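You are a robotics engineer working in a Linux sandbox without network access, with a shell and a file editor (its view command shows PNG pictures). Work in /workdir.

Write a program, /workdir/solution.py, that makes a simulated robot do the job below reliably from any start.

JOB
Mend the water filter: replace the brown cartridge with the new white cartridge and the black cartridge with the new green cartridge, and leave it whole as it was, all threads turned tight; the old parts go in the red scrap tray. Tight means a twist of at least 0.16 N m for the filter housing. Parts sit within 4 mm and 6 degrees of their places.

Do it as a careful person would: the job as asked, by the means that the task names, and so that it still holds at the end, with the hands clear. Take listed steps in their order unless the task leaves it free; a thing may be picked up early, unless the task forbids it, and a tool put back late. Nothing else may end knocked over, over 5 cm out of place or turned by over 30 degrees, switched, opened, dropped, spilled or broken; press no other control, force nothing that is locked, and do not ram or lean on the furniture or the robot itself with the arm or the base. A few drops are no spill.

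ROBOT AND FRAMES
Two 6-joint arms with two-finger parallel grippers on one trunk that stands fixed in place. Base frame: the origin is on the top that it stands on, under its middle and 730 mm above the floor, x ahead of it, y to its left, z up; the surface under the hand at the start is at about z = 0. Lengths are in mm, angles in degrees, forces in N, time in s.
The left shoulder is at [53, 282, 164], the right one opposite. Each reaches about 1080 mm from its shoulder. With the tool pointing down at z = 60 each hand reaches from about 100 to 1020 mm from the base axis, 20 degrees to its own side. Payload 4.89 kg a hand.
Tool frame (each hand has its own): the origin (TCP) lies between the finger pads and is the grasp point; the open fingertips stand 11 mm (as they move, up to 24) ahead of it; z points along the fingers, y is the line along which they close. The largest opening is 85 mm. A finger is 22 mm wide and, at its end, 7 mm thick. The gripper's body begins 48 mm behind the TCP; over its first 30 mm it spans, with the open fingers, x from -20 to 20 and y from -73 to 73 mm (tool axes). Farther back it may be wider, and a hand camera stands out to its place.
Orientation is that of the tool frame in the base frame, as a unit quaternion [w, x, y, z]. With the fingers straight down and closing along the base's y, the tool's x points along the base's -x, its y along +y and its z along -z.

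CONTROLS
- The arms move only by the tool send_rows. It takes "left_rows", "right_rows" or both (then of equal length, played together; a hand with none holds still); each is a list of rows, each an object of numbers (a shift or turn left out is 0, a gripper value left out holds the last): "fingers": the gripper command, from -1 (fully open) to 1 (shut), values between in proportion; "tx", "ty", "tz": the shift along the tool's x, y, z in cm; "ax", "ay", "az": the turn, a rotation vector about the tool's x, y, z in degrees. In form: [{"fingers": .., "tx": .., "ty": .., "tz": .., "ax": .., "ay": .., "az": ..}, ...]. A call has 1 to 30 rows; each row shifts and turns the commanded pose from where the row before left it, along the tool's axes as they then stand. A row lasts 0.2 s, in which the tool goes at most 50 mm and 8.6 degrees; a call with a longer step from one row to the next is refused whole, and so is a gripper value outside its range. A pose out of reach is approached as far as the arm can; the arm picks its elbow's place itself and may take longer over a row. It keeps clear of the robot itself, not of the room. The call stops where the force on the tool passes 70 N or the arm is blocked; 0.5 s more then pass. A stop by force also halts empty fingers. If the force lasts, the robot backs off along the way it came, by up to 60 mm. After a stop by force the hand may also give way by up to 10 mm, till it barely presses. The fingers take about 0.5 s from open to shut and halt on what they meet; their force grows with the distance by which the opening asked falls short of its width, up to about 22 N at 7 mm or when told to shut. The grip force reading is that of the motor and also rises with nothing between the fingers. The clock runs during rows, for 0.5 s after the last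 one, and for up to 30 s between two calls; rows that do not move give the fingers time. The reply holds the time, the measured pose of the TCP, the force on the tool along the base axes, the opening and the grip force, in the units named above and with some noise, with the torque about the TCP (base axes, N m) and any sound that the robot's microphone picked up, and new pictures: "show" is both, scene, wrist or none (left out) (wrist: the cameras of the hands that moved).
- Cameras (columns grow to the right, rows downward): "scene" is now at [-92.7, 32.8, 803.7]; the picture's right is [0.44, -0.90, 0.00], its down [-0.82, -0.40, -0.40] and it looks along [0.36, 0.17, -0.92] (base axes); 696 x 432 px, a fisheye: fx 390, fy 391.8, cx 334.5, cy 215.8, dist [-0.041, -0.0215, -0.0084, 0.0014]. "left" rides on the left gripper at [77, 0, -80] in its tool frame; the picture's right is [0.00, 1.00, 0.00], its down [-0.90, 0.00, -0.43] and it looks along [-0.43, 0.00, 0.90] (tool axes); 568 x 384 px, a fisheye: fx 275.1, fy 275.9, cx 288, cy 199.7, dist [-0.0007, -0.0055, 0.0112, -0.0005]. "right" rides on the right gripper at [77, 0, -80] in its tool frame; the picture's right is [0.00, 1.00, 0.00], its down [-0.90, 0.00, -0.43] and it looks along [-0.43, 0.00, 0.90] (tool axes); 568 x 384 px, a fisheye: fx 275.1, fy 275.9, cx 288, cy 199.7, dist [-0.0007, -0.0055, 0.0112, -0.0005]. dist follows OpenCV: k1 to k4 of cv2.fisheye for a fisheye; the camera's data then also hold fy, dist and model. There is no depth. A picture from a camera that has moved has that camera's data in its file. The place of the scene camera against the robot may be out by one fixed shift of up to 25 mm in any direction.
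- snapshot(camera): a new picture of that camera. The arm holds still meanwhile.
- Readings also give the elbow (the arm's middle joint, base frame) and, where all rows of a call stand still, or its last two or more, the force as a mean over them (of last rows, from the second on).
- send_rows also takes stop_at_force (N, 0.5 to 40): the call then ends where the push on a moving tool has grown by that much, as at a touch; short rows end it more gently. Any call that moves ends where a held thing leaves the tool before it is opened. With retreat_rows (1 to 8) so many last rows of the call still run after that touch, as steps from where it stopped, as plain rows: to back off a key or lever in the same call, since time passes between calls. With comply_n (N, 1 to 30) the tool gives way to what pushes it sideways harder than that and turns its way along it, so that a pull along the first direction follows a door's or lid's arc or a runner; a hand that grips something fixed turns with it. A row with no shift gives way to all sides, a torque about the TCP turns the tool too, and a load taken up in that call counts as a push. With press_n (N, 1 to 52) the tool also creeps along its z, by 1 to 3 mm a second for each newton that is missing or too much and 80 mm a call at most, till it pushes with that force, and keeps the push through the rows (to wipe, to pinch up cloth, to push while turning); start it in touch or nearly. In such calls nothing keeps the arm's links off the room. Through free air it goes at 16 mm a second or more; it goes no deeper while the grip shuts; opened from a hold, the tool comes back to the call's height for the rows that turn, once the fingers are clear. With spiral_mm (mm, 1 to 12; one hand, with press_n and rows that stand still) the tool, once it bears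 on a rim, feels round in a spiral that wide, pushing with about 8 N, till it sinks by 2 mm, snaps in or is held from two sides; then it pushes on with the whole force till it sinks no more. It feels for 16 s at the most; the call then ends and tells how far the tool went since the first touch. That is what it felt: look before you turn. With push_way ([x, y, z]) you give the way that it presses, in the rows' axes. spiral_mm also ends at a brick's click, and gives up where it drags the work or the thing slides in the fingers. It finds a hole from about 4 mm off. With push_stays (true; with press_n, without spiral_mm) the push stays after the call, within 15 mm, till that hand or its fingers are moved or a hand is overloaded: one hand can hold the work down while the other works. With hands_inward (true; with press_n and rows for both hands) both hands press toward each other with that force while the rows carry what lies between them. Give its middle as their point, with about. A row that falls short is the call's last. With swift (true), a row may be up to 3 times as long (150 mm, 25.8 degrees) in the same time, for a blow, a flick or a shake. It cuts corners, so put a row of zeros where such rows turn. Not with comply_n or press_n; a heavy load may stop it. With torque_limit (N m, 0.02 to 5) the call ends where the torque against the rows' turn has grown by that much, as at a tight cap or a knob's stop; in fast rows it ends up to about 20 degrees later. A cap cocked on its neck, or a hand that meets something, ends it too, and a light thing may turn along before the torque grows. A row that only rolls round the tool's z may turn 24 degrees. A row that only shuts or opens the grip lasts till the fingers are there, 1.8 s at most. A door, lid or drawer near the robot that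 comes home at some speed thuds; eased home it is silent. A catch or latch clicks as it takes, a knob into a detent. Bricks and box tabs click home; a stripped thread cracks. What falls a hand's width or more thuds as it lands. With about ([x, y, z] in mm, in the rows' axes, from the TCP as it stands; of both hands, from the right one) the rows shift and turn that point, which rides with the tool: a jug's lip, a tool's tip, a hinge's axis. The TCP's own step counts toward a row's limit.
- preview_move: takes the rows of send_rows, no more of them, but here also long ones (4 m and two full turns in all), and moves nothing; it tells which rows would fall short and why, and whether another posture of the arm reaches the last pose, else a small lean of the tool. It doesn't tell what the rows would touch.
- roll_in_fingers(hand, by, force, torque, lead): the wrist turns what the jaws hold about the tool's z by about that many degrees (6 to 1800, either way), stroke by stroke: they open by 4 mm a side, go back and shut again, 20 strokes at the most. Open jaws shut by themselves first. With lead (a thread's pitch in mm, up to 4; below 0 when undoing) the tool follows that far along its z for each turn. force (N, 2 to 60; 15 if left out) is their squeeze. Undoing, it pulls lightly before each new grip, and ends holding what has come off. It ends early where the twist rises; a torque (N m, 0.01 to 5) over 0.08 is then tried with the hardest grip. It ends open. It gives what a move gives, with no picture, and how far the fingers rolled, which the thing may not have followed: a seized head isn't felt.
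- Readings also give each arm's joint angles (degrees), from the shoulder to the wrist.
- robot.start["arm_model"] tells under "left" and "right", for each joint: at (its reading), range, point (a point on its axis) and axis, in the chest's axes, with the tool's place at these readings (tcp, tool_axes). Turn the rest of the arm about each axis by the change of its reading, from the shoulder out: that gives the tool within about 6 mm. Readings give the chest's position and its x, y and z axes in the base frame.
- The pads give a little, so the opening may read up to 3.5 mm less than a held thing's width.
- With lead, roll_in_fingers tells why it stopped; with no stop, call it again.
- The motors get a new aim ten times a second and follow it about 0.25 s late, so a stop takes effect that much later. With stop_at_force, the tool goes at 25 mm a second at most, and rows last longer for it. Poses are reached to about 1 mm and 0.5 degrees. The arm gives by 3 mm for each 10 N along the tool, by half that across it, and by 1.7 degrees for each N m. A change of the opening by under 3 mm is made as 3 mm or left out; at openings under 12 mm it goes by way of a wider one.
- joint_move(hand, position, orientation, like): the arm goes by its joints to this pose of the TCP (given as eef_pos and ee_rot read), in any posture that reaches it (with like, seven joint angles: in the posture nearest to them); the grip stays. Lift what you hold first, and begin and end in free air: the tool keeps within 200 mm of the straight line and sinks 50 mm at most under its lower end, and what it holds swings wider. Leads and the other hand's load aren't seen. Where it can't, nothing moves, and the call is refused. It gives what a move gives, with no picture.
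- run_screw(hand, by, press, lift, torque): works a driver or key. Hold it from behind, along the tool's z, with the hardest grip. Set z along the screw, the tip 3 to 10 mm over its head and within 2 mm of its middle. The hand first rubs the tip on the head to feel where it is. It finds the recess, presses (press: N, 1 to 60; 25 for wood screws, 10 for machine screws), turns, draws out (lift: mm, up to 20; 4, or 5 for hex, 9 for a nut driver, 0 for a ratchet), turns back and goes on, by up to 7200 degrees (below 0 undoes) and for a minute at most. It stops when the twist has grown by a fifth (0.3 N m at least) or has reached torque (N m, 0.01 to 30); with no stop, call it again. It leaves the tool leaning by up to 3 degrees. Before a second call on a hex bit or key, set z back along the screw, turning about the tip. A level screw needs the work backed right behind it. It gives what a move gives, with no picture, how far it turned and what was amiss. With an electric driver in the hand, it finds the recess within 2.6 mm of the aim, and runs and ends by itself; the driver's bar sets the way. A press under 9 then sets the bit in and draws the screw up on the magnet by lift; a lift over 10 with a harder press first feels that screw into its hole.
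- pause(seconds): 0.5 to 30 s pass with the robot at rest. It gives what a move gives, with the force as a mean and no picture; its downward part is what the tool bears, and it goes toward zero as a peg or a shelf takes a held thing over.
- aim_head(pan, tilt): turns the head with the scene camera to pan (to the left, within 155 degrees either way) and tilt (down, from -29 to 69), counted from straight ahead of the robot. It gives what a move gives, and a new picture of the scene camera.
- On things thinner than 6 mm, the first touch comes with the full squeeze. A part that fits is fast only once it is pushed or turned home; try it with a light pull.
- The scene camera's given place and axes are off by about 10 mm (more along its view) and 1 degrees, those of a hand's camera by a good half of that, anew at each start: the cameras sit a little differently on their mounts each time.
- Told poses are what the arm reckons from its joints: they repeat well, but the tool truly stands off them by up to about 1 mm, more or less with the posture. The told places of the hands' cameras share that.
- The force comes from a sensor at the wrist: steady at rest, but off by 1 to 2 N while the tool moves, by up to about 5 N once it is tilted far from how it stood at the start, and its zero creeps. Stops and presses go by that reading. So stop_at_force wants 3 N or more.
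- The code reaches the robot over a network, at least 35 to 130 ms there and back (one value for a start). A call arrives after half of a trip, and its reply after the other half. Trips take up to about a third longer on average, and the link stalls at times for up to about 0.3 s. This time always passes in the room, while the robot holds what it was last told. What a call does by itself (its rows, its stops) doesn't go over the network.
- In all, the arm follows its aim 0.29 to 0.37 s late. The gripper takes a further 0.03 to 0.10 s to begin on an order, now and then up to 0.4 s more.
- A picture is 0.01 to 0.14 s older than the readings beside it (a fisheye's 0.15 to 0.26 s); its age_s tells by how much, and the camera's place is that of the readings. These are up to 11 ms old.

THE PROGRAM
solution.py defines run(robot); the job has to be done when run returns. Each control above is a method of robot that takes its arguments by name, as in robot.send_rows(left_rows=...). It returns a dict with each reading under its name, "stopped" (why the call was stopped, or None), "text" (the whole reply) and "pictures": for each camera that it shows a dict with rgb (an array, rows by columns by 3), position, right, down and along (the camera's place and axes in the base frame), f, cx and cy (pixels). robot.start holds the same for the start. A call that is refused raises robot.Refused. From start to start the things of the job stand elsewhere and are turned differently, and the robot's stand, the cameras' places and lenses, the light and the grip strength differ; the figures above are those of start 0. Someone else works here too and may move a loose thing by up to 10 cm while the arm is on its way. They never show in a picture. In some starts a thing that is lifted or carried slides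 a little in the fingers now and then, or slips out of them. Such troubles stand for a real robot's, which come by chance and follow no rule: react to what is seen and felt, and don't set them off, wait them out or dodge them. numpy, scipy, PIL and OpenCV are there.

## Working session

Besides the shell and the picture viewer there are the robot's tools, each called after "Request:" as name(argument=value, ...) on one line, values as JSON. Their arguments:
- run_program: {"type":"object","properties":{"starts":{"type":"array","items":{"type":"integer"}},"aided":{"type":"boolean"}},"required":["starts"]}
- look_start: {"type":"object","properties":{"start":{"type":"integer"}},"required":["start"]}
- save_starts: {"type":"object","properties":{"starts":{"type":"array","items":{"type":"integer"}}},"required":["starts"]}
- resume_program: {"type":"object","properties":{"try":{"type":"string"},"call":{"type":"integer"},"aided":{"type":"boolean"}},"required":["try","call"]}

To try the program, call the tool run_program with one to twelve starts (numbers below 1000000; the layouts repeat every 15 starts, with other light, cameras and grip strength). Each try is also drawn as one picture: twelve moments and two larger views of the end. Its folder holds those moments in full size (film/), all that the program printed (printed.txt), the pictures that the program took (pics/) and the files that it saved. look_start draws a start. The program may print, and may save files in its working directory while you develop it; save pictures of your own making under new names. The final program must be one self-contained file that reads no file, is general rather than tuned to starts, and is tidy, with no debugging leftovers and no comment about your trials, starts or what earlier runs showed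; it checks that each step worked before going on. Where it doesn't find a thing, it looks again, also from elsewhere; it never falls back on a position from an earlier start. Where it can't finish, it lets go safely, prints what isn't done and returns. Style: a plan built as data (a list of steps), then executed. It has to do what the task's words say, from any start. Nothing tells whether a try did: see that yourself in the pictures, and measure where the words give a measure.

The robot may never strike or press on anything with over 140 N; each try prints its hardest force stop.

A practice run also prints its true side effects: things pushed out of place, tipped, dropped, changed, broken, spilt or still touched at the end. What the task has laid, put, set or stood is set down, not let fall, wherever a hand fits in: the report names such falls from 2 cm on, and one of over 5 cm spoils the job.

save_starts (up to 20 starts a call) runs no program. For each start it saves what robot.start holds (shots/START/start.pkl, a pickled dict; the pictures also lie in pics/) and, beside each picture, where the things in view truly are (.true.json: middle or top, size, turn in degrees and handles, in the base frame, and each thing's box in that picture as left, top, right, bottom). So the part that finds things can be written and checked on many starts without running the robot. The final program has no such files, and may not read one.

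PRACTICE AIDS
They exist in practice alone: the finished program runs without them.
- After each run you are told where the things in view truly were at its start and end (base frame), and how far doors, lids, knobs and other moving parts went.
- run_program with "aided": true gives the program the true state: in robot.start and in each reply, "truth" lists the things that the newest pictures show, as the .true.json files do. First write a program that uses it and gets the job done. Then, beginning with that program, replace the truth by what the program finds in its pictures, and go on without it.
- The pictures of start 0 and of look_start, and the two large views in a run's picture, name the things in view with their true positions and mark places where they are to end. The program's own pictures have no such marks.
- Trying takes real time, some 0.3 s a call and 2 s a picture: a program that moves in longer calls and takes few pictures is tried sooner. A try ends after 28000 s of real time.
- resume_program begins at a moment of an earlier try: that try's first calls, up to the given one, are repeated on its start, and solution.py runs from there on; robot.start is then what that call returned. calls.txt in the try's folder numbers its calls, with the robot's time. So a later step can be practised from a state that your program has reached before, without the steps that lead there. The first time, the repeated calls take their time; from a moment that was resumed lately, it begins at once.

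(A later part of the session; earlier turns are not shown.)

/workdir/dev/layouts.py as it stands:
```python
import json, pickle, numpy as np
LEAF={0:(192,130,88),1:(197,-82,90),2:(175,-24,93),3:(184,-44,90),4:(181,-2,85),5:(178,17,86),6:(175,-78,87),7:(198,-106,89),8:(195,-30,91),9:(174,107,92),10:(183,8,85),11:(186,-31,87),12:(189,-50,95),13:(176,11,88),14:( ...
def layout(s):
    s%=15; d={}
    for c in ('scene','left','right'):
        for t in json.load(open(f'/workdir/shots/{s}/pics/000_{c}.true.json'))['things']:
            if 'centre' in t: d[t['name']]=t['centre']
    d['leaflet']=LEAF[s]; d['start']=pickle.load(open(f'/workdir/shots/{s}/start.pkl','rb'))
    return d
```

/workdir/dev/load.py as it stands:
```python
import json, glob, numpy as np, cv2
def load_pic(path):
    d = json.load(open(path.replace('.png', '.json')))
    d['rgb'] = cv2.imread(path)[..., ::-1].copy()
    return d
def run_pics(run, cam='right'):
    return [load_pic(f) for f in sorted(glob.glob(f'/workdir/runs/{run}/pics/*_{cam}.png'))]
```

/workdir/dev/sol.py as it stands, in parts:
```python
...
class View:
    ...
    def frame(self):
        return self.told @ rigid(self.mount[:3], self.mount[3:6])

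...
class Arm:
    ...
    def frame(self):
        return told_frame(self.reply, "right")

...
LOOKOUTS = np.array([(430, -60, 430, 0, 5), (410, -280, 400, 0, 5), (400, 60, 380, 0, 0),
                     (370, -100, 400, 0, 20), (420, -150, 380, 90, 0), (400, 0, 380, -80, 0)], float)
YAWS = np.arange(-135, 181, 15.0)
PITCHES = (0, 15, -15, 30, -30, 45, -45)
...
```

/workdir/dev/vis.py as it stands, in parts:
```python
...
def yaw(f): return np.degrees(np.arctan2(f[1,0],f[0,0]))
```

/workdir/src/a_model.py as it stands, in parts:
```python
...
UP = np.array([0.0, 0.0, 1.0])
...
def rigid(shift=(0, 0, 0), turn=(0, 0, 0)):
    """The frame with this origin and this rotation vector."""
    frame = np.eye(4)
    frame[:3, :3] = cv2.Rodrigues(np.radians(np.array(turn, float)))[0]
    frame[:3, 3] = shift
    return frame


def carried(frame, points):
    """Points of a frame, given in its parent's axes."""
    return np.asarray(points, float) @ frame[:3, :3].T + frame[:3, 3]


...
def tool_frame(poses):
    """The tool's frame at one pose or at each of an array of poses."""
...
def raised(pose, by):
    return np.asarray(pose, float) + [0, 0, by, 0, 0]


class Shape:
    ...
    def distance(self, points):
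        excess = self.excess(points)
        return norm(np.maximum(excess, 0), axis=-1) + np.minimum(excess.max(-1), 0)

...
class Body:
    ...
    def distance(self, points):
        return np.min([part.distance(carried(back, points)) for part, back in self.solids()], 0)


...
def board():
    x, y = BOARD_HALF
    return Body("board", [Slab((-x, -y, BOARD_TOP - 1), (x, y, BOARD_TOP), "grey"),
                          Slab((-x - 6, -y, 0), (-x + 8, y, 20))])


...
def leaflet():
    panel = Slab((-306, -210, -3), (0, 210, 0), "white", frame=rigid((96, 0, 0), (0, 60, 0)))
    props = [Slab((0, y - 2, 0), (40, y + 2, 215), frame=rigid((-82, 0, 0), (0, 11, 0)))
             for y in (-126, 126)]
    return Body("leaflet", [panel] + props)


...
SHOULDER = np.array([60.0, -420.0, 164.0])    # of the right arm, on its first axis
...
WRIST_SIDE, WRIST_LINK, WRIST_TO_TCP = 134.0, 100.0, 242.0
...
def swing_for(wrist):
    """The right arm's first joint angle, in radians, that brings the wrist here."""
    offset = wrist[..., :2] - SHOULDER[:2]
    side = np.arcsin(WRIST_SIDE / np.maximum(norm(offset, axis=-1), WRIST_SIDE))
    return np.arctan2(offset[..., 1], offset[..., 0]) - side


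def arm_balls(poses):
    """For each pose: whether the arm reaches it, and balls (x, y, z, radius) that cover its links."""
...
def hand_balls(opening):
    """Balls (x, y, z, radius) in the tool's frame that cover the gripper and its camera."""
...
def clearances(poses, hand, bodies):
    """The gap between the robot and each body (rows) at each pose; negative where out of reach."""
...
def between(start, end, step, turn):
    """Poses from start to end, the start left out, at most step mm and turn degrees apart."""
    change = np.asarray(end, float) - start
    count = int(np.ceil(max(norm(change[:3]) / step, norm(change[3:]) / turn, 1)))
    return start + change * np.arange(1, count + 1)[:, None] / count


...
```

```bash
cd /workdir/dev && grep -n "track leaflet" ../runs/014_start3/log.txt | cut -c1-150; grep -o "('leaflet[^)]*)" ../runs/014_start3/log.txt; cat > t_plan.py <<'EOF'
from vis import *
from layouts import layout
np.set_printoptions(suppress=True, precision=0, linewidth=220)
def best(L,x,y,pitches,z=91):
    poses=np.array([(x,y,z,a,p) for a in YAWS for p in pitches]); B=board(); B.frame=rigid((475,0,0))
    g=np.min([clearances(raised(poses,r),hand_balls(58),[L,B]).min(0) for r in (0,40,110)],0); k=g.argmax()
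    return g[k],poses[k,3:]
P45=PITCHES; P75=PITCHES+(60,-60,75,-75)
for s in range(15):
    d=layout(s); L=leaflet(); L.frame=rigid((*d['leaflet'][:2],0),(0,0,d['leaflet'][2]-90))
    print(s,*['%s %s: 0:%.0f 45:%.0f 75:%.0f %s |'%(k,d[k+' cartridge'][:2],best(L,*d[k+' cartridge'][:2],(0,))[0],best(L,*d[k+' cartridge'][:2],P45)[0],*best(L,*d[k+' cartridge'][:2],P75)) for k in ('white','green')])
for s in (3,6,7):
    d=layout(s); L=leaflet(); L.frame=rigid((*d['leaflet'][:2],0),(0,0,d['leaflet'][2]-90)); print(s,'y=',np.arange(-440,301,60))
    for x in (520,560,590,620):
        print(x,np.array([best(L,x,y,P45)[0] for y in range(-440,301,60)]),np.array([best(L,x,y,P75)[0] for y in range(-440,301,60)]))
EOF
python3 t_plan.py
```

```text
('leaflet', array([183.5, -50.7,   0. ])
0 white [592.0, -331.0]: 0:58 45:58 75:63 [-90.  75.] | green [461.0, -173.0]: 0:58 45:58 75:63 [-75.  75.] |
1 white [510.0, -181.0]: 0:34 45:58 75:58 [120.  60.] | green [445.0, -237.0]: 0:41 45:58 75:60 [105.  60.] |
2 white [609.0, -250.0]: 0:5 45:19 75:19 [135.  30.] | green [460.0, -279.0]: 0:29 45:57 75:57 [-75. -45.] |
3 white [616.0, -319.0]: 0:-13 45:-2 75:-1 [-60.  75.] | green [380.0, -140.0]: 0:58 45:58 75:61 [105.  75.] |
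4 white [424.0, -292.0]: 0:39 45:58 75:60 [105.  60.] | green [607.0, -252.0]: 0:25 45:28 75:28 [-30.  75.] |
5 white [593.0, -82.0]: 0:40 45:50 75:50 [165.  30.] | green [485.0, -206.0]: 0:57 45:58 75:60 [120.  60.] |
6 white [516.0, -449.0]: 0:-48 45:-32 75:-22 [-135.   60.] | green [612.0, -255.0]: 0:-33 45:-11 75:-11 [-60. -45.] |
7 white [532.0, -321.0]: 0:-2 45:26 75:26 [-75. -45.] | green [432.0, -267.0]: 0:34 45:58 75:60 [105.  60.] |
8 white [579.0, -297.0]: 0:13 45:28 75:28 [-60. -45.] | green [571.0, -33.0]: 0:34 45:56 75:56 [-15. -30.] |
9 white [534.0, -398.0]: 0:58 45:58 75:63 [-105.   75.] | green [573.0, -114.0]: 0:58 45:58 75:63 [-60.  75.] |
10 white [435.0, -245.0]: 0:54 45:58 75:60 [105.  60.] | green [438.0, -183.0]: 0:58 45:58 75:60 [105.  60.] |
11 white [608.0, -323.0]: 0:-2 45:4 75:7 [-45.  60.] | green [462.0, -192.0]: 0:36 45:58 75:59 [120.  60.] |
12 white [514.0, -208.0]: 0:40 45:58 75:60 [120.  60.] | green [379.0, 93.0]: 0:58 45:58 75:60 [120.  60.] |
13 white [501.0, -241.0]: 0:46 45:58 75:58 [-75. -45.] | green [591.0, -228.0]: 0:36 45:42 75:42 [-45. -30.] |
14 white [386.0, -202.0]: 0:58 45:58 75:62 [105.  75.] | green [606.0, -414.0]: 0:-10 45:3 75:8 [-45.  75.] |
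3 y= [-440 -380 -320 -260 -200 -140  -80  -20   40  100  160  220  280]
520 [-4. 10. 23. 36. 45. 52. 56. 58. 58. 58. 56. 51. 43.] [ 5. 10. 23. 36. 45. 52. 56. 58. 58. 58. 56. 51. 43.]
560 [-3.  0. 12. 24. 31. 38. 43. 46. 46. 46. 42. 37. 28.] [-2.  0. 12. 24. 31. 38. 43. 46. 46. 46. 42. 37. 28.]
590 [-2. -4.  4. 15. 22. 29. 33. 36. 36. 35. 32. 25. 16.] [-1. -1.  4. 15. 22. 29. 33. 36. 36. 35. 32. 25. 16.]
620 [-2. -3. -3.  5. 14. 19. 23. 26. 26. 25. 21. 14.  5.] [ 0. -0. -1.  5. 14. 19. 23. 26. 26. 25. 21. 14.  5.]
6 y= [-440 -380 -320 -260 -200 -140  -80  -20   40  100  160  220  280]
520 [-30. -13.   1.  14.  24.  33.  37.  41.  43.  42.  41.  36.  30.] [-26. -13.   1.  14.  24.  33.  37.  41.  43.  42.  41.  36.  30.]
560 [-35. -22. -10.   2.  12.  20.  25.  29.  30.  30.  28.  23.  16.] [-33. -22. -10.   2.  12.  20.  25.  29.  30.  30.  28.  23.  16.]
590 [-35. -29. -18.  -6.   4.  11.  16.  20.  21.  20.  17.  13.   4.] [-31. -29. -18.  -6.   4.  11.  16.  20.  21.  20.  17.  13.   4.]
620 [-33. -36. -25. -14.  -5.   2.   7.  11.  11.  11.   7.   2.  -7.] [-29. -30. -25. -14.  -5.   2.   7.  11.  11.  11.   7.   2.  -7.]
7 y= [-440 -380 -320 -260 -200 -140  -80  -20   40  100  160  220  280]
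520 [-2. 15. 30. 44. 53. 58. 58. 58. 58. 58. 58. 58. 54.] [-2. 15. 30. 44. 53. 58. 58. 58. 60. 59. 58. 58. 54.]
560 [-11.   5.  19.  32.  40.  48.  53.  56.  57.  56.  53.  47.  38.] [-11.   5.  19.  32.  40.  48.  53.  56.  57.  56.  53.  47.  38.]
590 [-17.  -2.  11.  22.  30.  38.  43.  46.  47.  45.  41.  35.  26.] [-17.  -2.  11.  22.  30.  38.  43.  46.  47.  45.  41.  35.  26.]
620 [-23. -10.   3.  13.  21.  29.  33.  35.  36.  34.  31.  24.  13.] [-23. -10.   3.  13.  21.  29.  33.  35.  36.  34.  31.  24.  13.]
```

```bash
cd /workdir/dev && cat > t_plan2.py <<'EOF'
from vis import *
from layouts import layout
np.set_printoptions(suppress=True, precision=0, linewidth=220)
d=layout(6); L=leaflet(); L.frame=rigid((*d['leaflet'][:2],0),(0,0,d['leaflet'][2]-90)); print(d['leaflet'])
for tgt in ((516,-449,91),(612,-255,91)):
  for a,p in ((135,45),(-45,-45),(120,45),(150,45),(180,45),(0,-45),(90,45),(135,60),(-45,-60),(135,30),(0,0)):
    pose=np.array([[*tgt,a,p]],float); ok,B=arm_balls(pose); B=B[0]; g=L.distance(B[:,:3])-B[:,3]; k=g.argmin()
    f=tool_frame(pose)[0]; wrist=f[:3,3]-242*f[:3,2]
    print(a,p,ok,'swing %.0f'%np.degrees(swing_for(wrist)),'wrist',wrist,'gap %.0f'%g[k],k,B[k],'elbow',B[17,:3])
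EOF
python3 t_plan2.py; grep -v "^ t" ../runs/008_start6/printed.txt | cut -c1-220
```

```text
(175, -78, 87)
135 45 [ True] swing -7 wrist [ 395. -328.  262.] gap -50 5 [ 105. -287.  260.   52.] elbow [ 179. -425.  572.]
-45 -45 [ True] swing -7 wrist [ 395. -328.  262.] gap -50 5 [ 105. -287.  260.   52.] elbow [ 179. -425.  572.]
120 45 [ True] swing -2 wrist [ 430. -301.  262.] gap -40 5 [  93. -283.  260.   52.] elbow [ 177. -415.  573.]
150 45 [False] swing -15 wrist [ 368. -363.  262.] gap -44 4 [ 115. -292.  236.   52.] elbow [ 174. -440.  573.]
180 45 [False] swing -34 wrist [ 345. -449.  262.] gap -49 2 [ 148. -289.  164.   61.] elbow [ 138. -460.  580.]
0 -45 [False] swing -34 wrist [ 345. -449.  262.] gap -49 2 [ 148. -289.  164.   61.] elbow [ 138. -460.  580.]
90 45 [ True] swing 1 wrist [ 516. -278.  262.] gap -32 5 [  85. -282.  260.   52.] elbow [ 177. -408.  573.]
135 60 [ True] swing -3 wrist [ 368. -301.  212.] gap -49 5 [ 119. -285.  249.   52.] elbow [ 285. -421.  525.]
-45 -60 [ True] swing -3 wrist [ 368. -301.  212.] gap -49 5 [ 119. -285.  249.   52.] elbow [ 285. -421.  525.]
135 30 [ True] swing -12 wrist [ 430. -363.  301.] gap -47 5 [ 100. -288.  263.   52.] elbow [ 109. -420.  586.]
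0 0 [ True] swing -21 wrist [ 516. -449.  333.] gap -43 4 [ 115. -293.  239.   52.] elbow [ 100. -424.  587.]
135 45 [ True] swing 19 wrist [ 491. -134.  262.] gap -13 6 [  68. -272.  276.   52.] elbow [ 235. -351.  545.]
-45 -45 [ True] swing 19 wrist [ 491. -134.  262.] gap -13 6 [  68. -272.  276.   52.] elbow [ 235. -351.  545.]
120 45 [ True] swing 20 wrist [ 526. -107.  262.] gap -11 6 [  66. -271.  275.   52.] elbow [ 237. -345.  543.]
150 45 [ True] swing 15 wrist [ 464. -169.  262.] gap -19 6 [  75. -273.  277.   52.] elbow [ 234. -361.  547.]
180 45 [False] swing 5 wrist [ 441. -255.  262.] gap -36 6 [  99. -278.  278.   52.] elbow [ 229. -396.  553.]
0 -45 [ True] swing 5 wrist [ 441. -255.  262.] gap -36 6 [  99. -278.  278.   52.] elbow [ 229. -396.  553.]
90 45 [ True] swing 19 wrist [612. -84. 262.] gap -22 6 [  76. -268.  271.   52.] elbow [ 266. -337.  526.]
135 60 [ True] swing 23 wrist [ 464. -107.  212.] gap -22 7 [  86. -260.  287.   52.] elbow [ 281. -317.  512.]
-45 -60 [ True] swing 23 wrist [ 464. -107.  212.] gap -22 7 [  86. -260.  287.   52.] elbow [ 281. -317.  512.]
135 30 [ True] swing 14 wrist [ 526. -169.  301.] gap -14 6 [  71. -275.  281.   52.] elbow [ 205. -375.  561.]
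0 0 [ True] swing 3 wrist [ 612. -255.  333.] gap -33 5 [  86. -280.  258.   52.] elbow [ 203. -402.  564.]
A t 6.1 [529.9, -104.9, 379.3] [ 0.3 25.   0.3] F [-0.1, 0.0, -0.6] T [-0.04, 0.05, 0.03] w 85.1 0.1  
E t 8.3 [519.6, -64.6, 229.2] [-0.3 50.2 -0.4] F [0.3, 1.1, 0.3] T [-0.14, 0.05, 0.18] w 85.1 0.1  ['the right upper arm leant on something, up to 7 N']
F t 11.0 [475.1, -64.9, 230.3] [-0.1  0.1 -0.2] F [0.8, -0.3, 0.3] T [0.04, 0.12, 0.0] w 85.1 0.1  ['the right upper arm leant on something, up to 6 N']
D t 14.6 [475.1, -45.2, 259.8] [ -0.1  -0.1 -80. ] F [1.6, 0.5, -0.6] T [-0.08, 0.24, 0.0] w 85.1 0.1  
G t 18.3 [474.6, -125.1, 299.6] [ 0.2 -0.1  9.9] F [-0.1, 0.4, -0.3] T [-0.07, 0.0, 0.0] w 85.1 0.0  
B t 21.9 [474.8, -124.7, 249.0] [-0.1 -0.1 89.8] F [0.2, 0.5, 0.0] T [-0.09, 0.04, 0.02] w 85.1 0.1  
C t 25.4 [475.2, -65.2, 239.8] [  0.1   0.  175. ] F [0.3, -0.1, -0.8] T [0.0, 0.04, 0.01] w 85.1 0.1  
H t 29.0 [500.2, -215.0, 399.5] [ 0.  19.9 90.3] F [0.5, 0.4, 0.0] T [-0.08, 0.09, -0.05] w 85.1 0.0  
```

```bash
cd /workdir/dev && cat > t_plan.py <<'EOF'
from vis import *
from layouts import layout
np.set_printoptions(suppress=True, precision=0, linewidth=220)
M=np.array([1,-1,1,-1,1.])
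def gaps(L,poses,left=False):
    poses=np.atleast_2d(np.array(poses,float))
    if left:
        L2=leaflet(); L2.frame=rigid(L.frame[:3,3]*[1,-1,1],(0,0,-yaw(L.frame))); return clearances(poses*M,hand_balls(58),[L2])[0]
    return clearances(poses,hand_balls(58),[L])[0]
def best(L,x,y,pitches,left=False,z=91):
    poses=np.array([(x,y,z,-a if left else a,p) for a in YAWS for p in pitches])
    g=np.min([gaps(L,raised(poses,r),left) for r in (0,40,110)],0); k=g.argmax()
    return '%.0f%s'%(g[k],poses[k,3:].astype(int))
def park(sw): return np.r_[carried(rigid(SHOULDER*[1,1,0],sw*UP),(377,WRIST_SIDE,630)),0,0]
for s in range(15):
    d=layout(s); L=leaflet(); L.frame=rigid((*d['leaflet'][:2],0),(0,0,d['leaflet'][2]-90)); ym=d['black cartridge'][1]
    st=d['start']; l0=np.r_[st['left_eef_pos'],0,0]; r0=np.r_[st['right_eef_pos'],0,0]
    print(s,'left:',*[best(L,*d[k+' cartridge'][:2],PITCHES,True) for k in ('white','green')],
      'sock',gaps(L,[(475,ym-90,z,90,0) for z in (127,180,310)]),'tray',best(L,475,ym+335,PITCHES,z=95),best(L,475,ym+335,(0,),True),
      'look',gaps(L,LOOKOUTS),'parkR',gaps(L,[r0,park(3),park(8),park(12)]),'parkL',np.array([gaps(L,l0,True)[0]]+[gaps(L,between(l0,park(w)*M,20,5),True).min() for w in (3,8,12)]))
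print(park(8),park(12))
EOF
python3 t_plan.py
```

```text
0 left: 10[-30 -45] 81[ 15 -30] sock [177. 184. 192.] tray 73[ 60 -30] -8[135   0] look [197. 152. 210. 194. 184. 215.] parkR [163. 155. 162. 169.] parkL [12. 15. 15. 16.]
1 left: 105[-30 -30] 106[-45 -15] sock [64. 71. 79.] tray 54[ 15 -45] 103[135   0] look [ 83.  41. 101.  79.  84. 102.] parkR [52. 31. 43. 53.] parkL [117. 118. 118. 119.]
2 left: 6[-30 -30] 51[-30 -30] sock [63. 70. 80.] tray 42[ 15 -45] 40[135   0] look [ 85.  51. 103.  81.  86. 106.] parkR [49. 33. 44. 53.] parkL [52. 52. 53. 53.]
3 left: -3[-30 -45] 108[-180    0] sock [46. 53. 61.] tray 58[ 15 -30] 81[135   0] look [77. 43. 95. 73. 77. 97.] parkR [34. 24. 35. 45.] parkL [119.  84.  91.  98.]
4 left: 79[ 15 -30] 25[-15 -45] sock [55. 61. 68.] tray 42[ 15 -30] 54[135   0] look [ 82.  43. 100.  79.  83. 103.] parkR [33. 39. 46. 54.] parkL [75. 59. 69. 77.]
5 left: 42[ 15 -30] 69[  0 -30] sock [74. 81. 90.] tray 28[ 15 -45] 19[135   0] look [ 95.  54. 112.  91.  95. 115.] parkR [66. 54. 61. 68.] parkL [41. 42. 43. 44.]
6 left: -5[-45 -45] 40[120  30] sock [22. 28. 36.] tray 46[-15 -45] 109[135   0] look [51. 20. 69. 47. 52. 70.] parkR [26. -2. 10. 20.] parkL [123. 111. 119. 125.]
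7 left: 65[-45 -30] 115[-45 -15] sock [52. 59. 67.] tray 70[-15 -45] 141[135   0] look [81. 30. 98. 77. 80. 99.] parkR [20. 29. 41. 51.] parkL [157. 142. 151. 158.]
8 left: 23[-15 -45] 74[  0 -30] sock [65. 71. 80.] tray 71[ 15 -30] 73[135   0] look [ 95.  60. 113.  91.  95. 116.] parkR [55. 42. 54. 63.] parkL [90. 77. 85. 91.]
9 left: 0[-30 -45] 28[ 15 -45] sock [151. 158. 165.] tray 80[ 45 -30] -17[135   0] look [172. 129. 186. 169. 163. 190.] parkR [128. 132. 140. 147.] parkL [20.  2. 14. 21.]
10 left: 81[-165   30] 89[ 30 -30] sock [70. 77. 86.] tray 27[  0 -45] 30[135   0] look [ 91.  50. 108.  87.  91. 111.] parkR [60. 48. 56. 63.] parkL [31. 32. 33. 33.]
11 left: 7[-30 -45] 88[-45 -30] sock [53. 60. 70.] tray 40[ 15 -45] 62[135   0] look [75. 41. 93. 71. 75. 96.] parkR [41. 24. 34. 43.] parkL [90. 78. 87. 92.]
12 left: 68[-30 -30] 116[-180    0] sock [76. 83. 92.] tray 54[ 15 -45] 65[135   0] look [ 97.  60. 115.  93.  97. 117.] parkR [62. 43. 55. 65.] parkL [81. 82. 82. 82.]
13 left: 55[  0 -45] 23[  0 -45] sock [72. 79. 88.] tray 32[ 15 -45] 19[135   0] look [ 93.  53. 110.  89.  93. 113.] parkR [63. 50. 57. 65.] parkL [25. 27. 27. 27.]
14 left: 88[-165   15] -35[90 45] sock [61. 68. 76.] tray 69[ 15 -30] 72[135   0] look [ 91.  57. 109.  87.  92. 112.] parkR [29. 38. 50. 59.] parkL [84. 74. 83. 84.]
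[ 415. -235.  630.    0.    0.] [ 401. -211.  630.    0.    0.]
```

```bash
cd /workdir/dev && cat > t_plan3.py <<'EOF'
from vis import *
from layouts import layout
np.set_printoptions(suppress=True, precision=0, linewidth=220)
def best(L,x,y,pitches,z=91):
    poses=np.array([(x,y,z,a,p) for a in YAWS for p in pitches])
    g=np.min([clearances(raised(poses,r),hand_balls(58),[L])[0] for r in (0,40,110)],0); k=g.argmax()
    return '%.0f%s'%(g[k],poses[k,3:].astype(int))
for s in (2,3,6,7,11,14):
    d=layout(s); L=leaflet(); F=rigid((*d['leaflet'][:2],0),(0,0,d['leaflet'][2]-90)); ym=d['black cartridge'][1]
    B=board(); B.frame=rigid((475,ym+20,0))
    out=[]
    for sh,tn in ((0,0),(20,3),(38,0),(38,6)):
        L.frame=rigid((0,sh,0))@F@rigid(turn=(0,0,tn)); out.append(' '.join(best(L,*d[k+' cartridge'][:2],PITCHES) for k in ('white','green')))
    print(s,' | '.join(out))
    L.frame=F
    for h in (25,50,80,120):
        tip=carried(F,(96-h/np.tan(np.radians(60))-2,-210-16,h))
        poses=np.array([(*tip,a,p) for a in YAWS for p in (0,15,-15,30,-30,45,-45,60,-60)]); fr=tool_frame(poses); poses[:,:3]-=15*fr[:,:3,2]
        g=clearances(poses,hand_balls(0),[L,B]); ga=np.array([(L.distance(b[:,:3])-b[:,3]).min() for b in arm_balls(poses)[1]])
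        sc=np.minimum(g.min(0)*3,ga); o=np.argsort(-sc)[:3]
        print('    h',h,tip,*['%s hand %.0f arm %.0f;'%(poses[k,3:],g[:,k].min(),ga[k]) for k in o])
EOF
python3 t_plan3.py
```

```text
2 19[135  30] 57[-75 -45] | 38[135  30] 75[120  30] | 45[135  30] 78[120  30] | 56[135  30] 93[-75 -45]
    h 25 [ 266. -246.   25.] [-15.  30.] hand 7 arm 34; [ 0. 45.] hand 7 arm 22; [ 0. 30.] hand 5 arm 42;
    h 50 [ 252. -246.   50.] [-15.  30.] hand 7 arm 43; [-15.  45.] hand 7 arm 21; [ 0. 45.] hand 7 arm 31;
    h 80 [ 235. -247.   80.] [-15.  30.] hand 7 arm 51; [ 0. 60.] hand 7 arm 20; [-15.  45.] hand 7 arm 30;
    h 120 [ 212. -248.  120.] [ 0. 60.] hand 7 arm 32; [-15.  30.] hand 7 arm 52; [-15.  45.] hand 7 arm 40;
3 -2[-60 -45] 86[-75 -30] | 16[-60 -30] 87[-135    0] | 27[-45  45] 90[-105  -15] | 34[-60 -30] 91[180   0]
    h 25 [ 264. -270.   25.] [-15.  30.] hand 7 arm 18; [ 0. 30.] hand 5 arm 27; [-30.  30.] hand 5 arm 10;
    h 50 [ 249. -270.   50.] [-15.  30.] hand 7 arm 27; [-30.  30.] hand 5 arm 18; [150. -30.] hand 5 arm 18;
    h 80 [ 232. -270.   80.] [-15.  30.] hand 7 arm 35; [ 0. 45.] hand 6 arm 26; [-30.  30.] hand 5 arm 21;
    h 120 [ 209. -270.  120.] [-15.  45.] hand 7 arm 25; [-15.  30.] hand 7 arm 36; [ 0. 45.] hand 6 arm 39;
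6 -32[90 45] -11[-60 -45] | -17[-30  45] -1[-60 -45] | -1[-135   45] -5[135  30] | -1[-135   45] 10[-60 -45]
    h 25 [ 243. -308.   25.] [15. 30.] hand 2 arm 7; [30. 45.] hand -1 arm 5; [30. 30.] hand -1 arm 19;
    h 50 [ 228. -307.   50.] [ 0. 30.] hand 4 arm 5; [15. 30.] hand 2 arm 18; [30. 45.] hand -1 arm 15;
    h 80 [ 211. -306.   80.] [ 0. 30.] hand 4 arm 14; [15. 45.] hand 2 arm 11; [15. 30.] hand 2 arm 26;
    h 120 [ 188. -305.  120.] [ 0. 30.] hand 4 arm 14; [ 0. 45.] hand 5 arm 8; [15. 45.] hand 2 arm 25;
7 26[-75 -45] 66[-75 -45] | 35[-75 -45] 76[-75 -45] | 26[-75 -45] 66[-75 -45] | 46[-75 -45] 84[-75 -30]
    h 25 [ 274. -333.   25.] [ 0. 30.] hand 4 arm 8; [15. 45.] hand 3 arm 6; [15. 30.] hand 2 arm 21;
    h 50 [ 259. -333.   50.] [15. 45.] hand 3 arm 15; [ 0. 30.] hand 4 arm 8; [15. 30.] hand 2 arm 22;
    h 80 [ 242. -333.   80.] [ 0. 45.] hand 6 arm 10; [15. 45.] hand 3 arm 26; [15. 60.] hand 3 arm 8;
    h 120 [ 219. -332.  120.] [15. 60.] hand 3 arm 21; [ 0. 45.] hand 6 arm 9; [15. 45.] hand 3 arm 28;
11 4[-45  45] 63[-60 -45] | 23[-45  45] 77[-60 -30] | 38[-30  30] 81[120  30] | 40[-45 -30] 94[-60 -30]
    h 25 [ 254. -261.   25.] [-15.  30.] hand 6 arm 23; [-30.  30.] hand 6 arm 16; [150. -30.] hand 6 arm 16;
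    h 50 [ 239. -260.   50.] [-15.  30.] hand 6 arm 32; [-30.  30.] hand 6 arm 22; [150. -30.] hand 6 arm 22;
    h 80 [ 222. -259.   80.] [-15.  45.] hand 7 arm 19; [-15.  30.] hand 6 arm 36; [-30.  30.] hand 6 arm 21;
    h 120 [ 199. -258.  120.] [-15.  45.] hand 7 arm 30; [-15.  30.] hand 6 arm 37; [ 0. 60.] hand 6 arm 23;
14 84[-90 -30] 3[-60  45] | 85[165   0] 23[-60  45] | 87[-135    0] 34[-30  45] | 88[ 0 15] 40[-60  45]
    h 25 [ 280. -259.   25.] [-15.  30.] hand 7 arm 31; [ 0. 45.] hand 7 arm 19; [ 0. 30.] hand 5 arm 40;
    h 50 [ 266. -260.   50.] [ 0. 45.] hand 7 arm 28; [-15.  30.] hand 7 arm 40; [-15.  45.] hand 6 arm 18;
    h 80 [ 248. -262.   80.] [ 0. 45.] hand 7 arm 38; [-15.  30.] hand 7 arm 48; [-15.  45.] hand 6 arm 26;
    h 120 [ 225. -264.  120.] [ 0. 60.] hand 8 arm 29; [ 0. 45.] hand 7 arm 50; [-15.  30.] hand 7 arm 53;
```

Request:
look_start(start=6)

```text
clock: 0.0
left_eef_pos: [540.5, 150.6, 296.7]
left_ee_rot: [0.0, 0.0, 1.0, 0.0]
left_force: [0.0, 0.0, 0.0]
left_wrist_torque: [0.0, 0.0, 0.0]
left_gripper_width: 85.1
left_grasp_force: 0.0
left_joint angles: [15.2, 6.1, 0.0, 90.9, 97.0, 90.0, 15.2]
left_elbow: [102.1, 401.0, 587.0]
right_eef_pos: [389.6, -271.5, 359.5]
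right_ee_rot: [0.0, 0.0, 1.0, 0.0]
right_force: [0.0, 0.0, 0.0]
right_wrist_torque: [0.0, 0.0, 0.0]
right_gripper_width: 85.1
right_grasp_force: 0.1
right_joint angles: [2.5, -21.2, 0.0, 105.1, 83.9, 90.0, 2.5]
right_elbow: [-94.0, -420.1, 560.0]
chest position: [-0.1, 0.1, 163.9]
chest axes: [[1.0, 0.0, 0.0], [0.0, 1.0, 0.0], [0.0, 0.0, 1.0]]
head pan, tilt: [-16.3, 59.8]
pictures: runs/015_start6/pics/000_scene.png, runs/015_start6/pics/000_right.png, runs/015_start6/pics/000_left.png
```

```bash
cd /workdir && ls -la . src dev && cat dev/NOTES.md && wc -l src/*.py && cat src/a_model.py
```

```text
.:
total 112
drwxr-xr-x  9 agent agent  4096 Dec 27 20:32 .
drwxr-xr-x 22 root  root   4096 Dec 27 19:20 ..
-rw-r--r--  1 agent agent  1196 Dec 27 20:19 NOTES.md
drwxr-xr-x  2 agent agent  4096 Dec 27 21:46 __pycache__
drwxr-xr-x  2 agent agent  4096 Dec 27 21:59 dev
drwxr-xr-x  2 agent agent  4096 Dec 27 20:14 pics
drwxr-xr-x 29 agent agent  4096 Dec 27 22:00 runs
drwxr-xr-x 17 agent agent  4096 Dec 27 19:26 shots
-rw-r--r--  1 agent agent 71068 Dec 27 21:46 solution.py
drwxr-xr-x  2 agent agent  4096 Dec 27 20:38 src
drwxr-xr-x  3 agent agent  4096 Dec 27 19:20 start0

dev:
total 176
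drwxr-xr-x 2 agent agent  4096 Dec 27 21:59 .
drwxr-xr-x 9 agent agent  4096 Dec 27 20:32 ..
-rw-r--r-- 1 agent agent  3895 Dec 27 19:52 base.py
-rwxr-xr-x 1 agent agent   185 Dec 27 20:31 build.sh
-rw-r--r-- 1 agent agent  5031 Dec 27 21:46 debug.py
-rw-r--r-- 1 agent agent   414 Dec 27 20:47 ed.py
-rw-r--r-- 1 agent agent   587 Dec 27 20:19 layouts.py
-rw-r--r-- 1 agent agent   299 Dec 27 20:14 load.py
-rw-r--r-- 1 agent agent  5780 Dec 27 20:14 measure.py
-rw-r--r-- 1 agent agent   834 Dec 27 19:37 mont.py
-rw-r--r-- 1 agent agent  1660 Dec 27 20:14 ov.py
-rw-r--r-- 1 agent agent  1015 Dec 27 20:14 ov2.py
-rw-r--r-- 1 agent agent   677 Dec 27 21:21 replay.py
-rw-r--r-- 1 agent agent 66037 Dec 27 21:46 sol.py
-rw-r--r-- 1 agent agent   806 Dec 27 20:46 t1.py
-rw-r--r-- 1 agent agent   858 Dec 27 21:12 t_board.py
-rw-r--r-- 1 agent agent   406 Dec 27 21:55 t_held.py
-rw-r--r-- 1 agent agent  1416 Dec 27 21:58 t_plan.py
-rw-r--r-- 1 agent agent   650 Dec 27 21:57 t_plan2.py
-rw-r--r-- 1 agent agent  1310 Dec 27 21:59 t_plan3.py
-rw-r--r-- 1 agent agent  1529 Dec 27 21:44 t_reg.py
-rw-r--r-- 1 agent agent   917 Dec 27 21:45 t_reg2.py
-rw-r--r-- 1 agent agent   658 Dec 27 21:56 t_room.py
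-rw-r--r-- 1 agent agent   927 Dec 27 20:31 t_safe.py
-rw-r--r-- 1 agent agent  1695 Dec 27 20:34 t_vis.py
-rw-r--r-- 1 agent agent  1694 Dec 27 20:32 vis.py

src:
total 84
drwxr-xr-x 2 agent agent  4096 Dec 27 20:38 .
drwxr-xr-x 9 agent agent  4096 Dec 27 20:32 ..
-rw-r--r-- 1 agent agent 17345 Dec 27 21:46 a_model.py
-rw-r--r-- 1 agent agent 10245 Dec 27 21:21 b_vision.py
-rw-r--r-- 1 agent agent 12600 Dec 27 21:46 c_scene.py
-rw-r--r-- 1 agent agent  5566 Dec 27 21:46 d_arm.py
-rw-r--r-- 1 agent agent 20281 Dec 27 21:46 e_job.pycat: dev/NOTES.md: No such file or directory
```

```bash
cd /workdir && cat src/b_vision.py
```

```text
# ---------------------------------------------------------------------------------------------
# Seeing
# ---------------------------------------------------------------------------------------------

# The mix of red, green and blue in which a tint stands out; its hue, saturation and brightness.
TINTS = {
    "blue": ((-0.5, -0.5, 1.0), (190, 250), (0.22, 1.0), (25, 256)),
    "green": ((-0.5, 1.0, -0.5), (95, 175), (0.3, 1.0), (25, 256)),
    "red": ((1.0, -0.5, -0.5), (-25, 20), (0.45, 1.0), (35, 256)),
    "brown": ((0.0, 1.0, -1.0), (15, 60), (0.2, 1.0), (45, 256)),
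    "white": ((0.3, 0.4, 0.3), (0, 360), (0.0, 0.33), (95, 256)),
    "grey": ((0.0, 0.0, 1.0), (0, 360), (0.0, 0.4), (55, 256)),
    "black": ((-1.0, 0.0, 0.0), (0, 360), (0.0, 1.0), (0, 105)),
    "dark": ((-0.3, -0.4, -0.3), (0, 360), (0.0, 1.0), (0, 190)),
}
FIELD_OF_VIEW = np.radians(58)    # from the camera's axis
MOUNT_SPREAD = (7, 7, 14, 0.7, 0.7, 0.7, 0.5)


class View:
    """A picture of the hand's camera.

    The mount, shared by all views, corrects the camera's told place: a shift, a turn, and the
    pixels by which edges appear farther out than they are.
    """

    def __init__(self, picture, hand, mount):
        self.lens, self.hand, self.mount = picture, hand, mount
        self.told = rigid(picture["position"])
        axes = np.array([picture["right"], picture["down"], picture["along"]]).T
        self.told[:3, :3] = Rotation.from_matrix(axes).as_matrix()
        self.rgb = cv2.GaussianBlur(np.float32(picture["rgb"]), (0, 0), 0.7)
        self.layers = {}

    @property
    def frame(self):
        return self.told @ rigid(self.mount[:3], self.mount[3:6])

    @property
    def eye(self):
        return self.frame[:3, 3]

    def layer(self, tint):
        """Two pictures in one: how strong the tint's mix is, and whether the colour fits it."""
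        if tint not in self.layers:
            mix, hues, saturations, values = TINTS[tint]
            hue, saturation, value = cv2.split(cv2.cvtColor(self.rgb, cv2.COLOR_RGB2HSV))
            fits = (((hue - hues[0]) % 360 <= hues[1] - hues[0])
                    & (saturations[0] <= saturation) & (saturation <= saturations[1])
                    & (values[0] <= value) & (value <= values[1]))
            self.layers[tint] = np.dstack([self.rgb @ np.float32(mix), np.float32(fits)])
        return self.layers[tint]

    def read(self, layer, points):
        """The layer's values where the points appear, and which of them are in the picture."""
        x, y, z = np.moveaxis(carried(inv(self.frame), points), -1, 0)
        off_axis = np.hypot(x, y) + 1e-9
        angle = np.arctan2(off_axis, z)
        scale = angle * np.polyval([*self.lens["dist"][::-1], 1], angle ** 2) / off_axis
        columns = self.lens["cx"] + self.lens["f"] * scale * x
        rows = self.lens["cy"] + self.lens["fy"] * scale * y
        height, width = layer.shape[:2]
        inside = ((angle < FIELD_OF_VIEW) & (columns > 2) & (columns < width - 3)
                  & (rows > 2) & (rows < height - 3))
        values = [map_coordinates(plane, [rows, columns], order=1) for plane in cv2.split(layer)]
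        return np.array(values), inside

    def hidden(self, points, bodies, tints=None):
        """Which points lie behind one of the bodies, or, with their tints, merge with one."""
        eye = self.eye
        covered = np.zeros(len(points), bool)
        for body in bodies:
            for part, back in body.solids():
                run = part.hit(carried(back, eye), (points - eye) @ back[:3, :3].T)
                covered |= run < (0.99 if tints is None else np.where(tints == part.tint, np.inf, 0.99))
        return covered


class Outline:
    """The points of a body's silhouette that a view should show, and the edges found near them."""

    def __init__(self, view, body, others, reach):
        self.view = view
        eye, focus = view.eye, view.lens["f"]
        spacing = max(2.5, 3 * norm(body.middle - eye) / focus)
        found = []
        for part in body.tinted():
            frame = body.frame @ part.frame
            points, outwards, shown = part.outline(carried(inv(frame), [eye]),
                                                   max(spacing, part.half.max() / 20))
            points, outwards = carried(frame, points[shown]), outwards[shown] @ frame[:3, :3].T
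            pixels = outwards * norm(points - eye, axis=1, keepdims=True) / focus
            found.append((points, pixels, *self.find_edges(part.tint, points, pixels, reach),
                          np.full(len(points), part.tint)))
        points, pixels, offsets, inside, tints = map(np.concatenate, zip(*found))
        bare = ~view.hidden(points + 2 * pixels, [body], tints)
        clear = (bare & inside & ~view.hidden(points + 2 * pixels, [view.hand] + others, tints)
                 & ~view.hidden(points - 2 * pixels, [view.hand] + others))
        self.expected, self.share_in_view = int(clear.sum()), clear.sum() / max(bare.sum(), 1)
        clear &= np.isfinite(offsets)
        camera = inv(view.frame)
        self.points = carried(inv(body.frame), points[clear])
        self.edges = carried(camera, (points + offsets[:, None] * pixels)[clear])
        self.slopes = (pixels / np.sum(pixels ** 2, 1, keepdims=True))[clear] @ camera[:3, :3].T

    def find_edges(self, tint, points, pixels, reach):
        """How many pixels out from each point the tint ends: NaN where it does not within reach."""
        places = np.arange(-reach - 3, reach + 1.1, 0.5)
        lines = points[:, None] + places[:, None] * pixels[:, None]
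        (mix, fits), inside = self.view.read(self.view.layer(tint), lines)
        fall = mix[:, 3:-2] - mix[:, 5:]
        before, here, after = fall[:, :-2], fall[:, 1:-1], fall[:, 2:]
        places = places[5:-2]
        peaks = (here >= before) & (here > after) & (here > 3) & (np.maximum(fits[:, :-7], fits[:, 2:-5]) > 0.5)
        strength = np.where(peaks & inside[:, 7:], here * (1 - 0.6 * (places / (reach + 1)) ** 2), 0)
        best = np.arange(len(points)), strength.argmax(1)
        bend = np.minimum(before[best] - 2 * here[best] + after[best], -1e-6)
        offsets = places[best[1]] + 0.25 * (before[best] - after[best]) / bend
        return np.where(strength[best] > 0, offsets, np.nan), inside[:, len(places) // 2 + 6]

    def misfit(self, frame):
        """For the body at this frame: its points, the pixels per mm there, and their errors."""
        camera = self.view.frame
        points, slopes = carried(frame, self.points), self.slopes @ camera[:3, :3].T
        errors = np.sum((points - carried(camera, self.edges)) * slopes, 1) + self.view.mount[6]
        return points, slopes, errors

    def support(self, frame):
        """The share of the silhouette that the picture bears out."""
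        return np.sum(abs(self.misfit(frame)[2]) < 1.3) / (self.expected + 5)


def adjust(body, outlines, spreads, tolerance, mount_spreads=(0,) * 7, axes=np.eye(3)):
    """Move the body, and the camera on its mount, till the outlines lie on their edges.

    The spreads tell how far it may plausibly shift along the axes and turn about them.
    """
    spreads = np.r_[spreads, mount_spreads]
    total = np.zeros(13)
    for _ in range(6):
        pivot = body.middle
        rows, errors = [], []
        for outline in outlines:
            points, slopes, error = outline.misfit(body.frame)
            camera = outline.view.frame
            rows.append(np.c_[slopes @ axes, np.radians(np.cross(points - pivot, slopes)) @ axes,
                              -slopes @ camera[:3, :3],
                              -np.radians(np.cross(points - camera[:3, 3], slopes)) @ camera[:3, :3],
                              np.ones(len(points))] * spreads)
            errors.append(error)
        rows, errors = np.vstack(rows), np.concatenate(errors)
        weighted = rows.T / (1 + (errors / tolerance) ** 2) / (2 * tolerance) ** 2
        step = -np.linalg.solve(weighted @ rows + np.eye(13), weighted @ errors + total)
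        total += step
        step *= spreads
        body.frame = rigid(pivot + axes @ step[:3], axes @ step[3:6]) @ rigid(-pivot) @ body.frame
        outlines[0].view.mount += step[6:]


def fit(view, body, others, spreads, reaches=(8, 4, 2.5), axes=np.eye(3)):
    """Draw the body onto the edges near it; returns its last outline."""
    for reach in reaches:
        outline = Outline(view, body, others, reach)
        adjust(body, [outline], spreads, reach / 4, axes=axes)
    return outline


def likely_frames(view, body, frames, others, margin, count=4):
    """Those of the frames at which the body's silhouette best parts its tints from the rest."""
    def placed(points):
        return points @ frames[:, :3, :3].transpose(0, 2, 1) + frames[:, None, :3, 3]

    parts = sorted(body.tinted(), key=lambda part: -part.half.prod())
    fitting = sum(view.read(view.layer(part.tint), placed(part.probes()))[0][1].mean(1)
                  for part in parts if part.tint != "dark")
    frames = frames[fitting >= 0.45 * fitting.max(initial=0.1)]
    gains, weights = np.zeros(len(frames)), np.full(len(frames), 5)
    for part in parts:
        eyes = np.einsum("nji,nj->ni", frames[:, :3, :3], view.eye - frames[:, :3, 3])
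        points, outwards, shown = part.outline(carried(inv(part.frame), eyes), 3 * margin)
        layer = view.layer(part.tint)
        (inner, fits), _ = view.read(layer, placed(carried(part.frame, points - margin * outwards)))
        (outer, _), inside = view.read(layer, placed(carried(part.frame, points + margin * outwards)))
        gains = gains + np.sum(np.tanh((inner - outer) / 30) * fits * (shown & inside), 1)
        weights = weights + np.sum(shown, 1)
        order = np.argsort(-gains / weights)[:3000]
        frames, gains, weights = frames[order], gains[order], weights[order]
    frames, best = frames[gains / weights > 0.1], []
    while len(frames) and len(best) < count:
        best.append(frames[0])
        middles = placed([body.centre])[:, 0]
        frames = frames[(norm(middles - middles[0], axis=1) > 5 * margin)
                        | (np.sum(frames[:, :3, :3] * frames[0, :3, :3], (1, 2)) < 2.5)]
    return best
```

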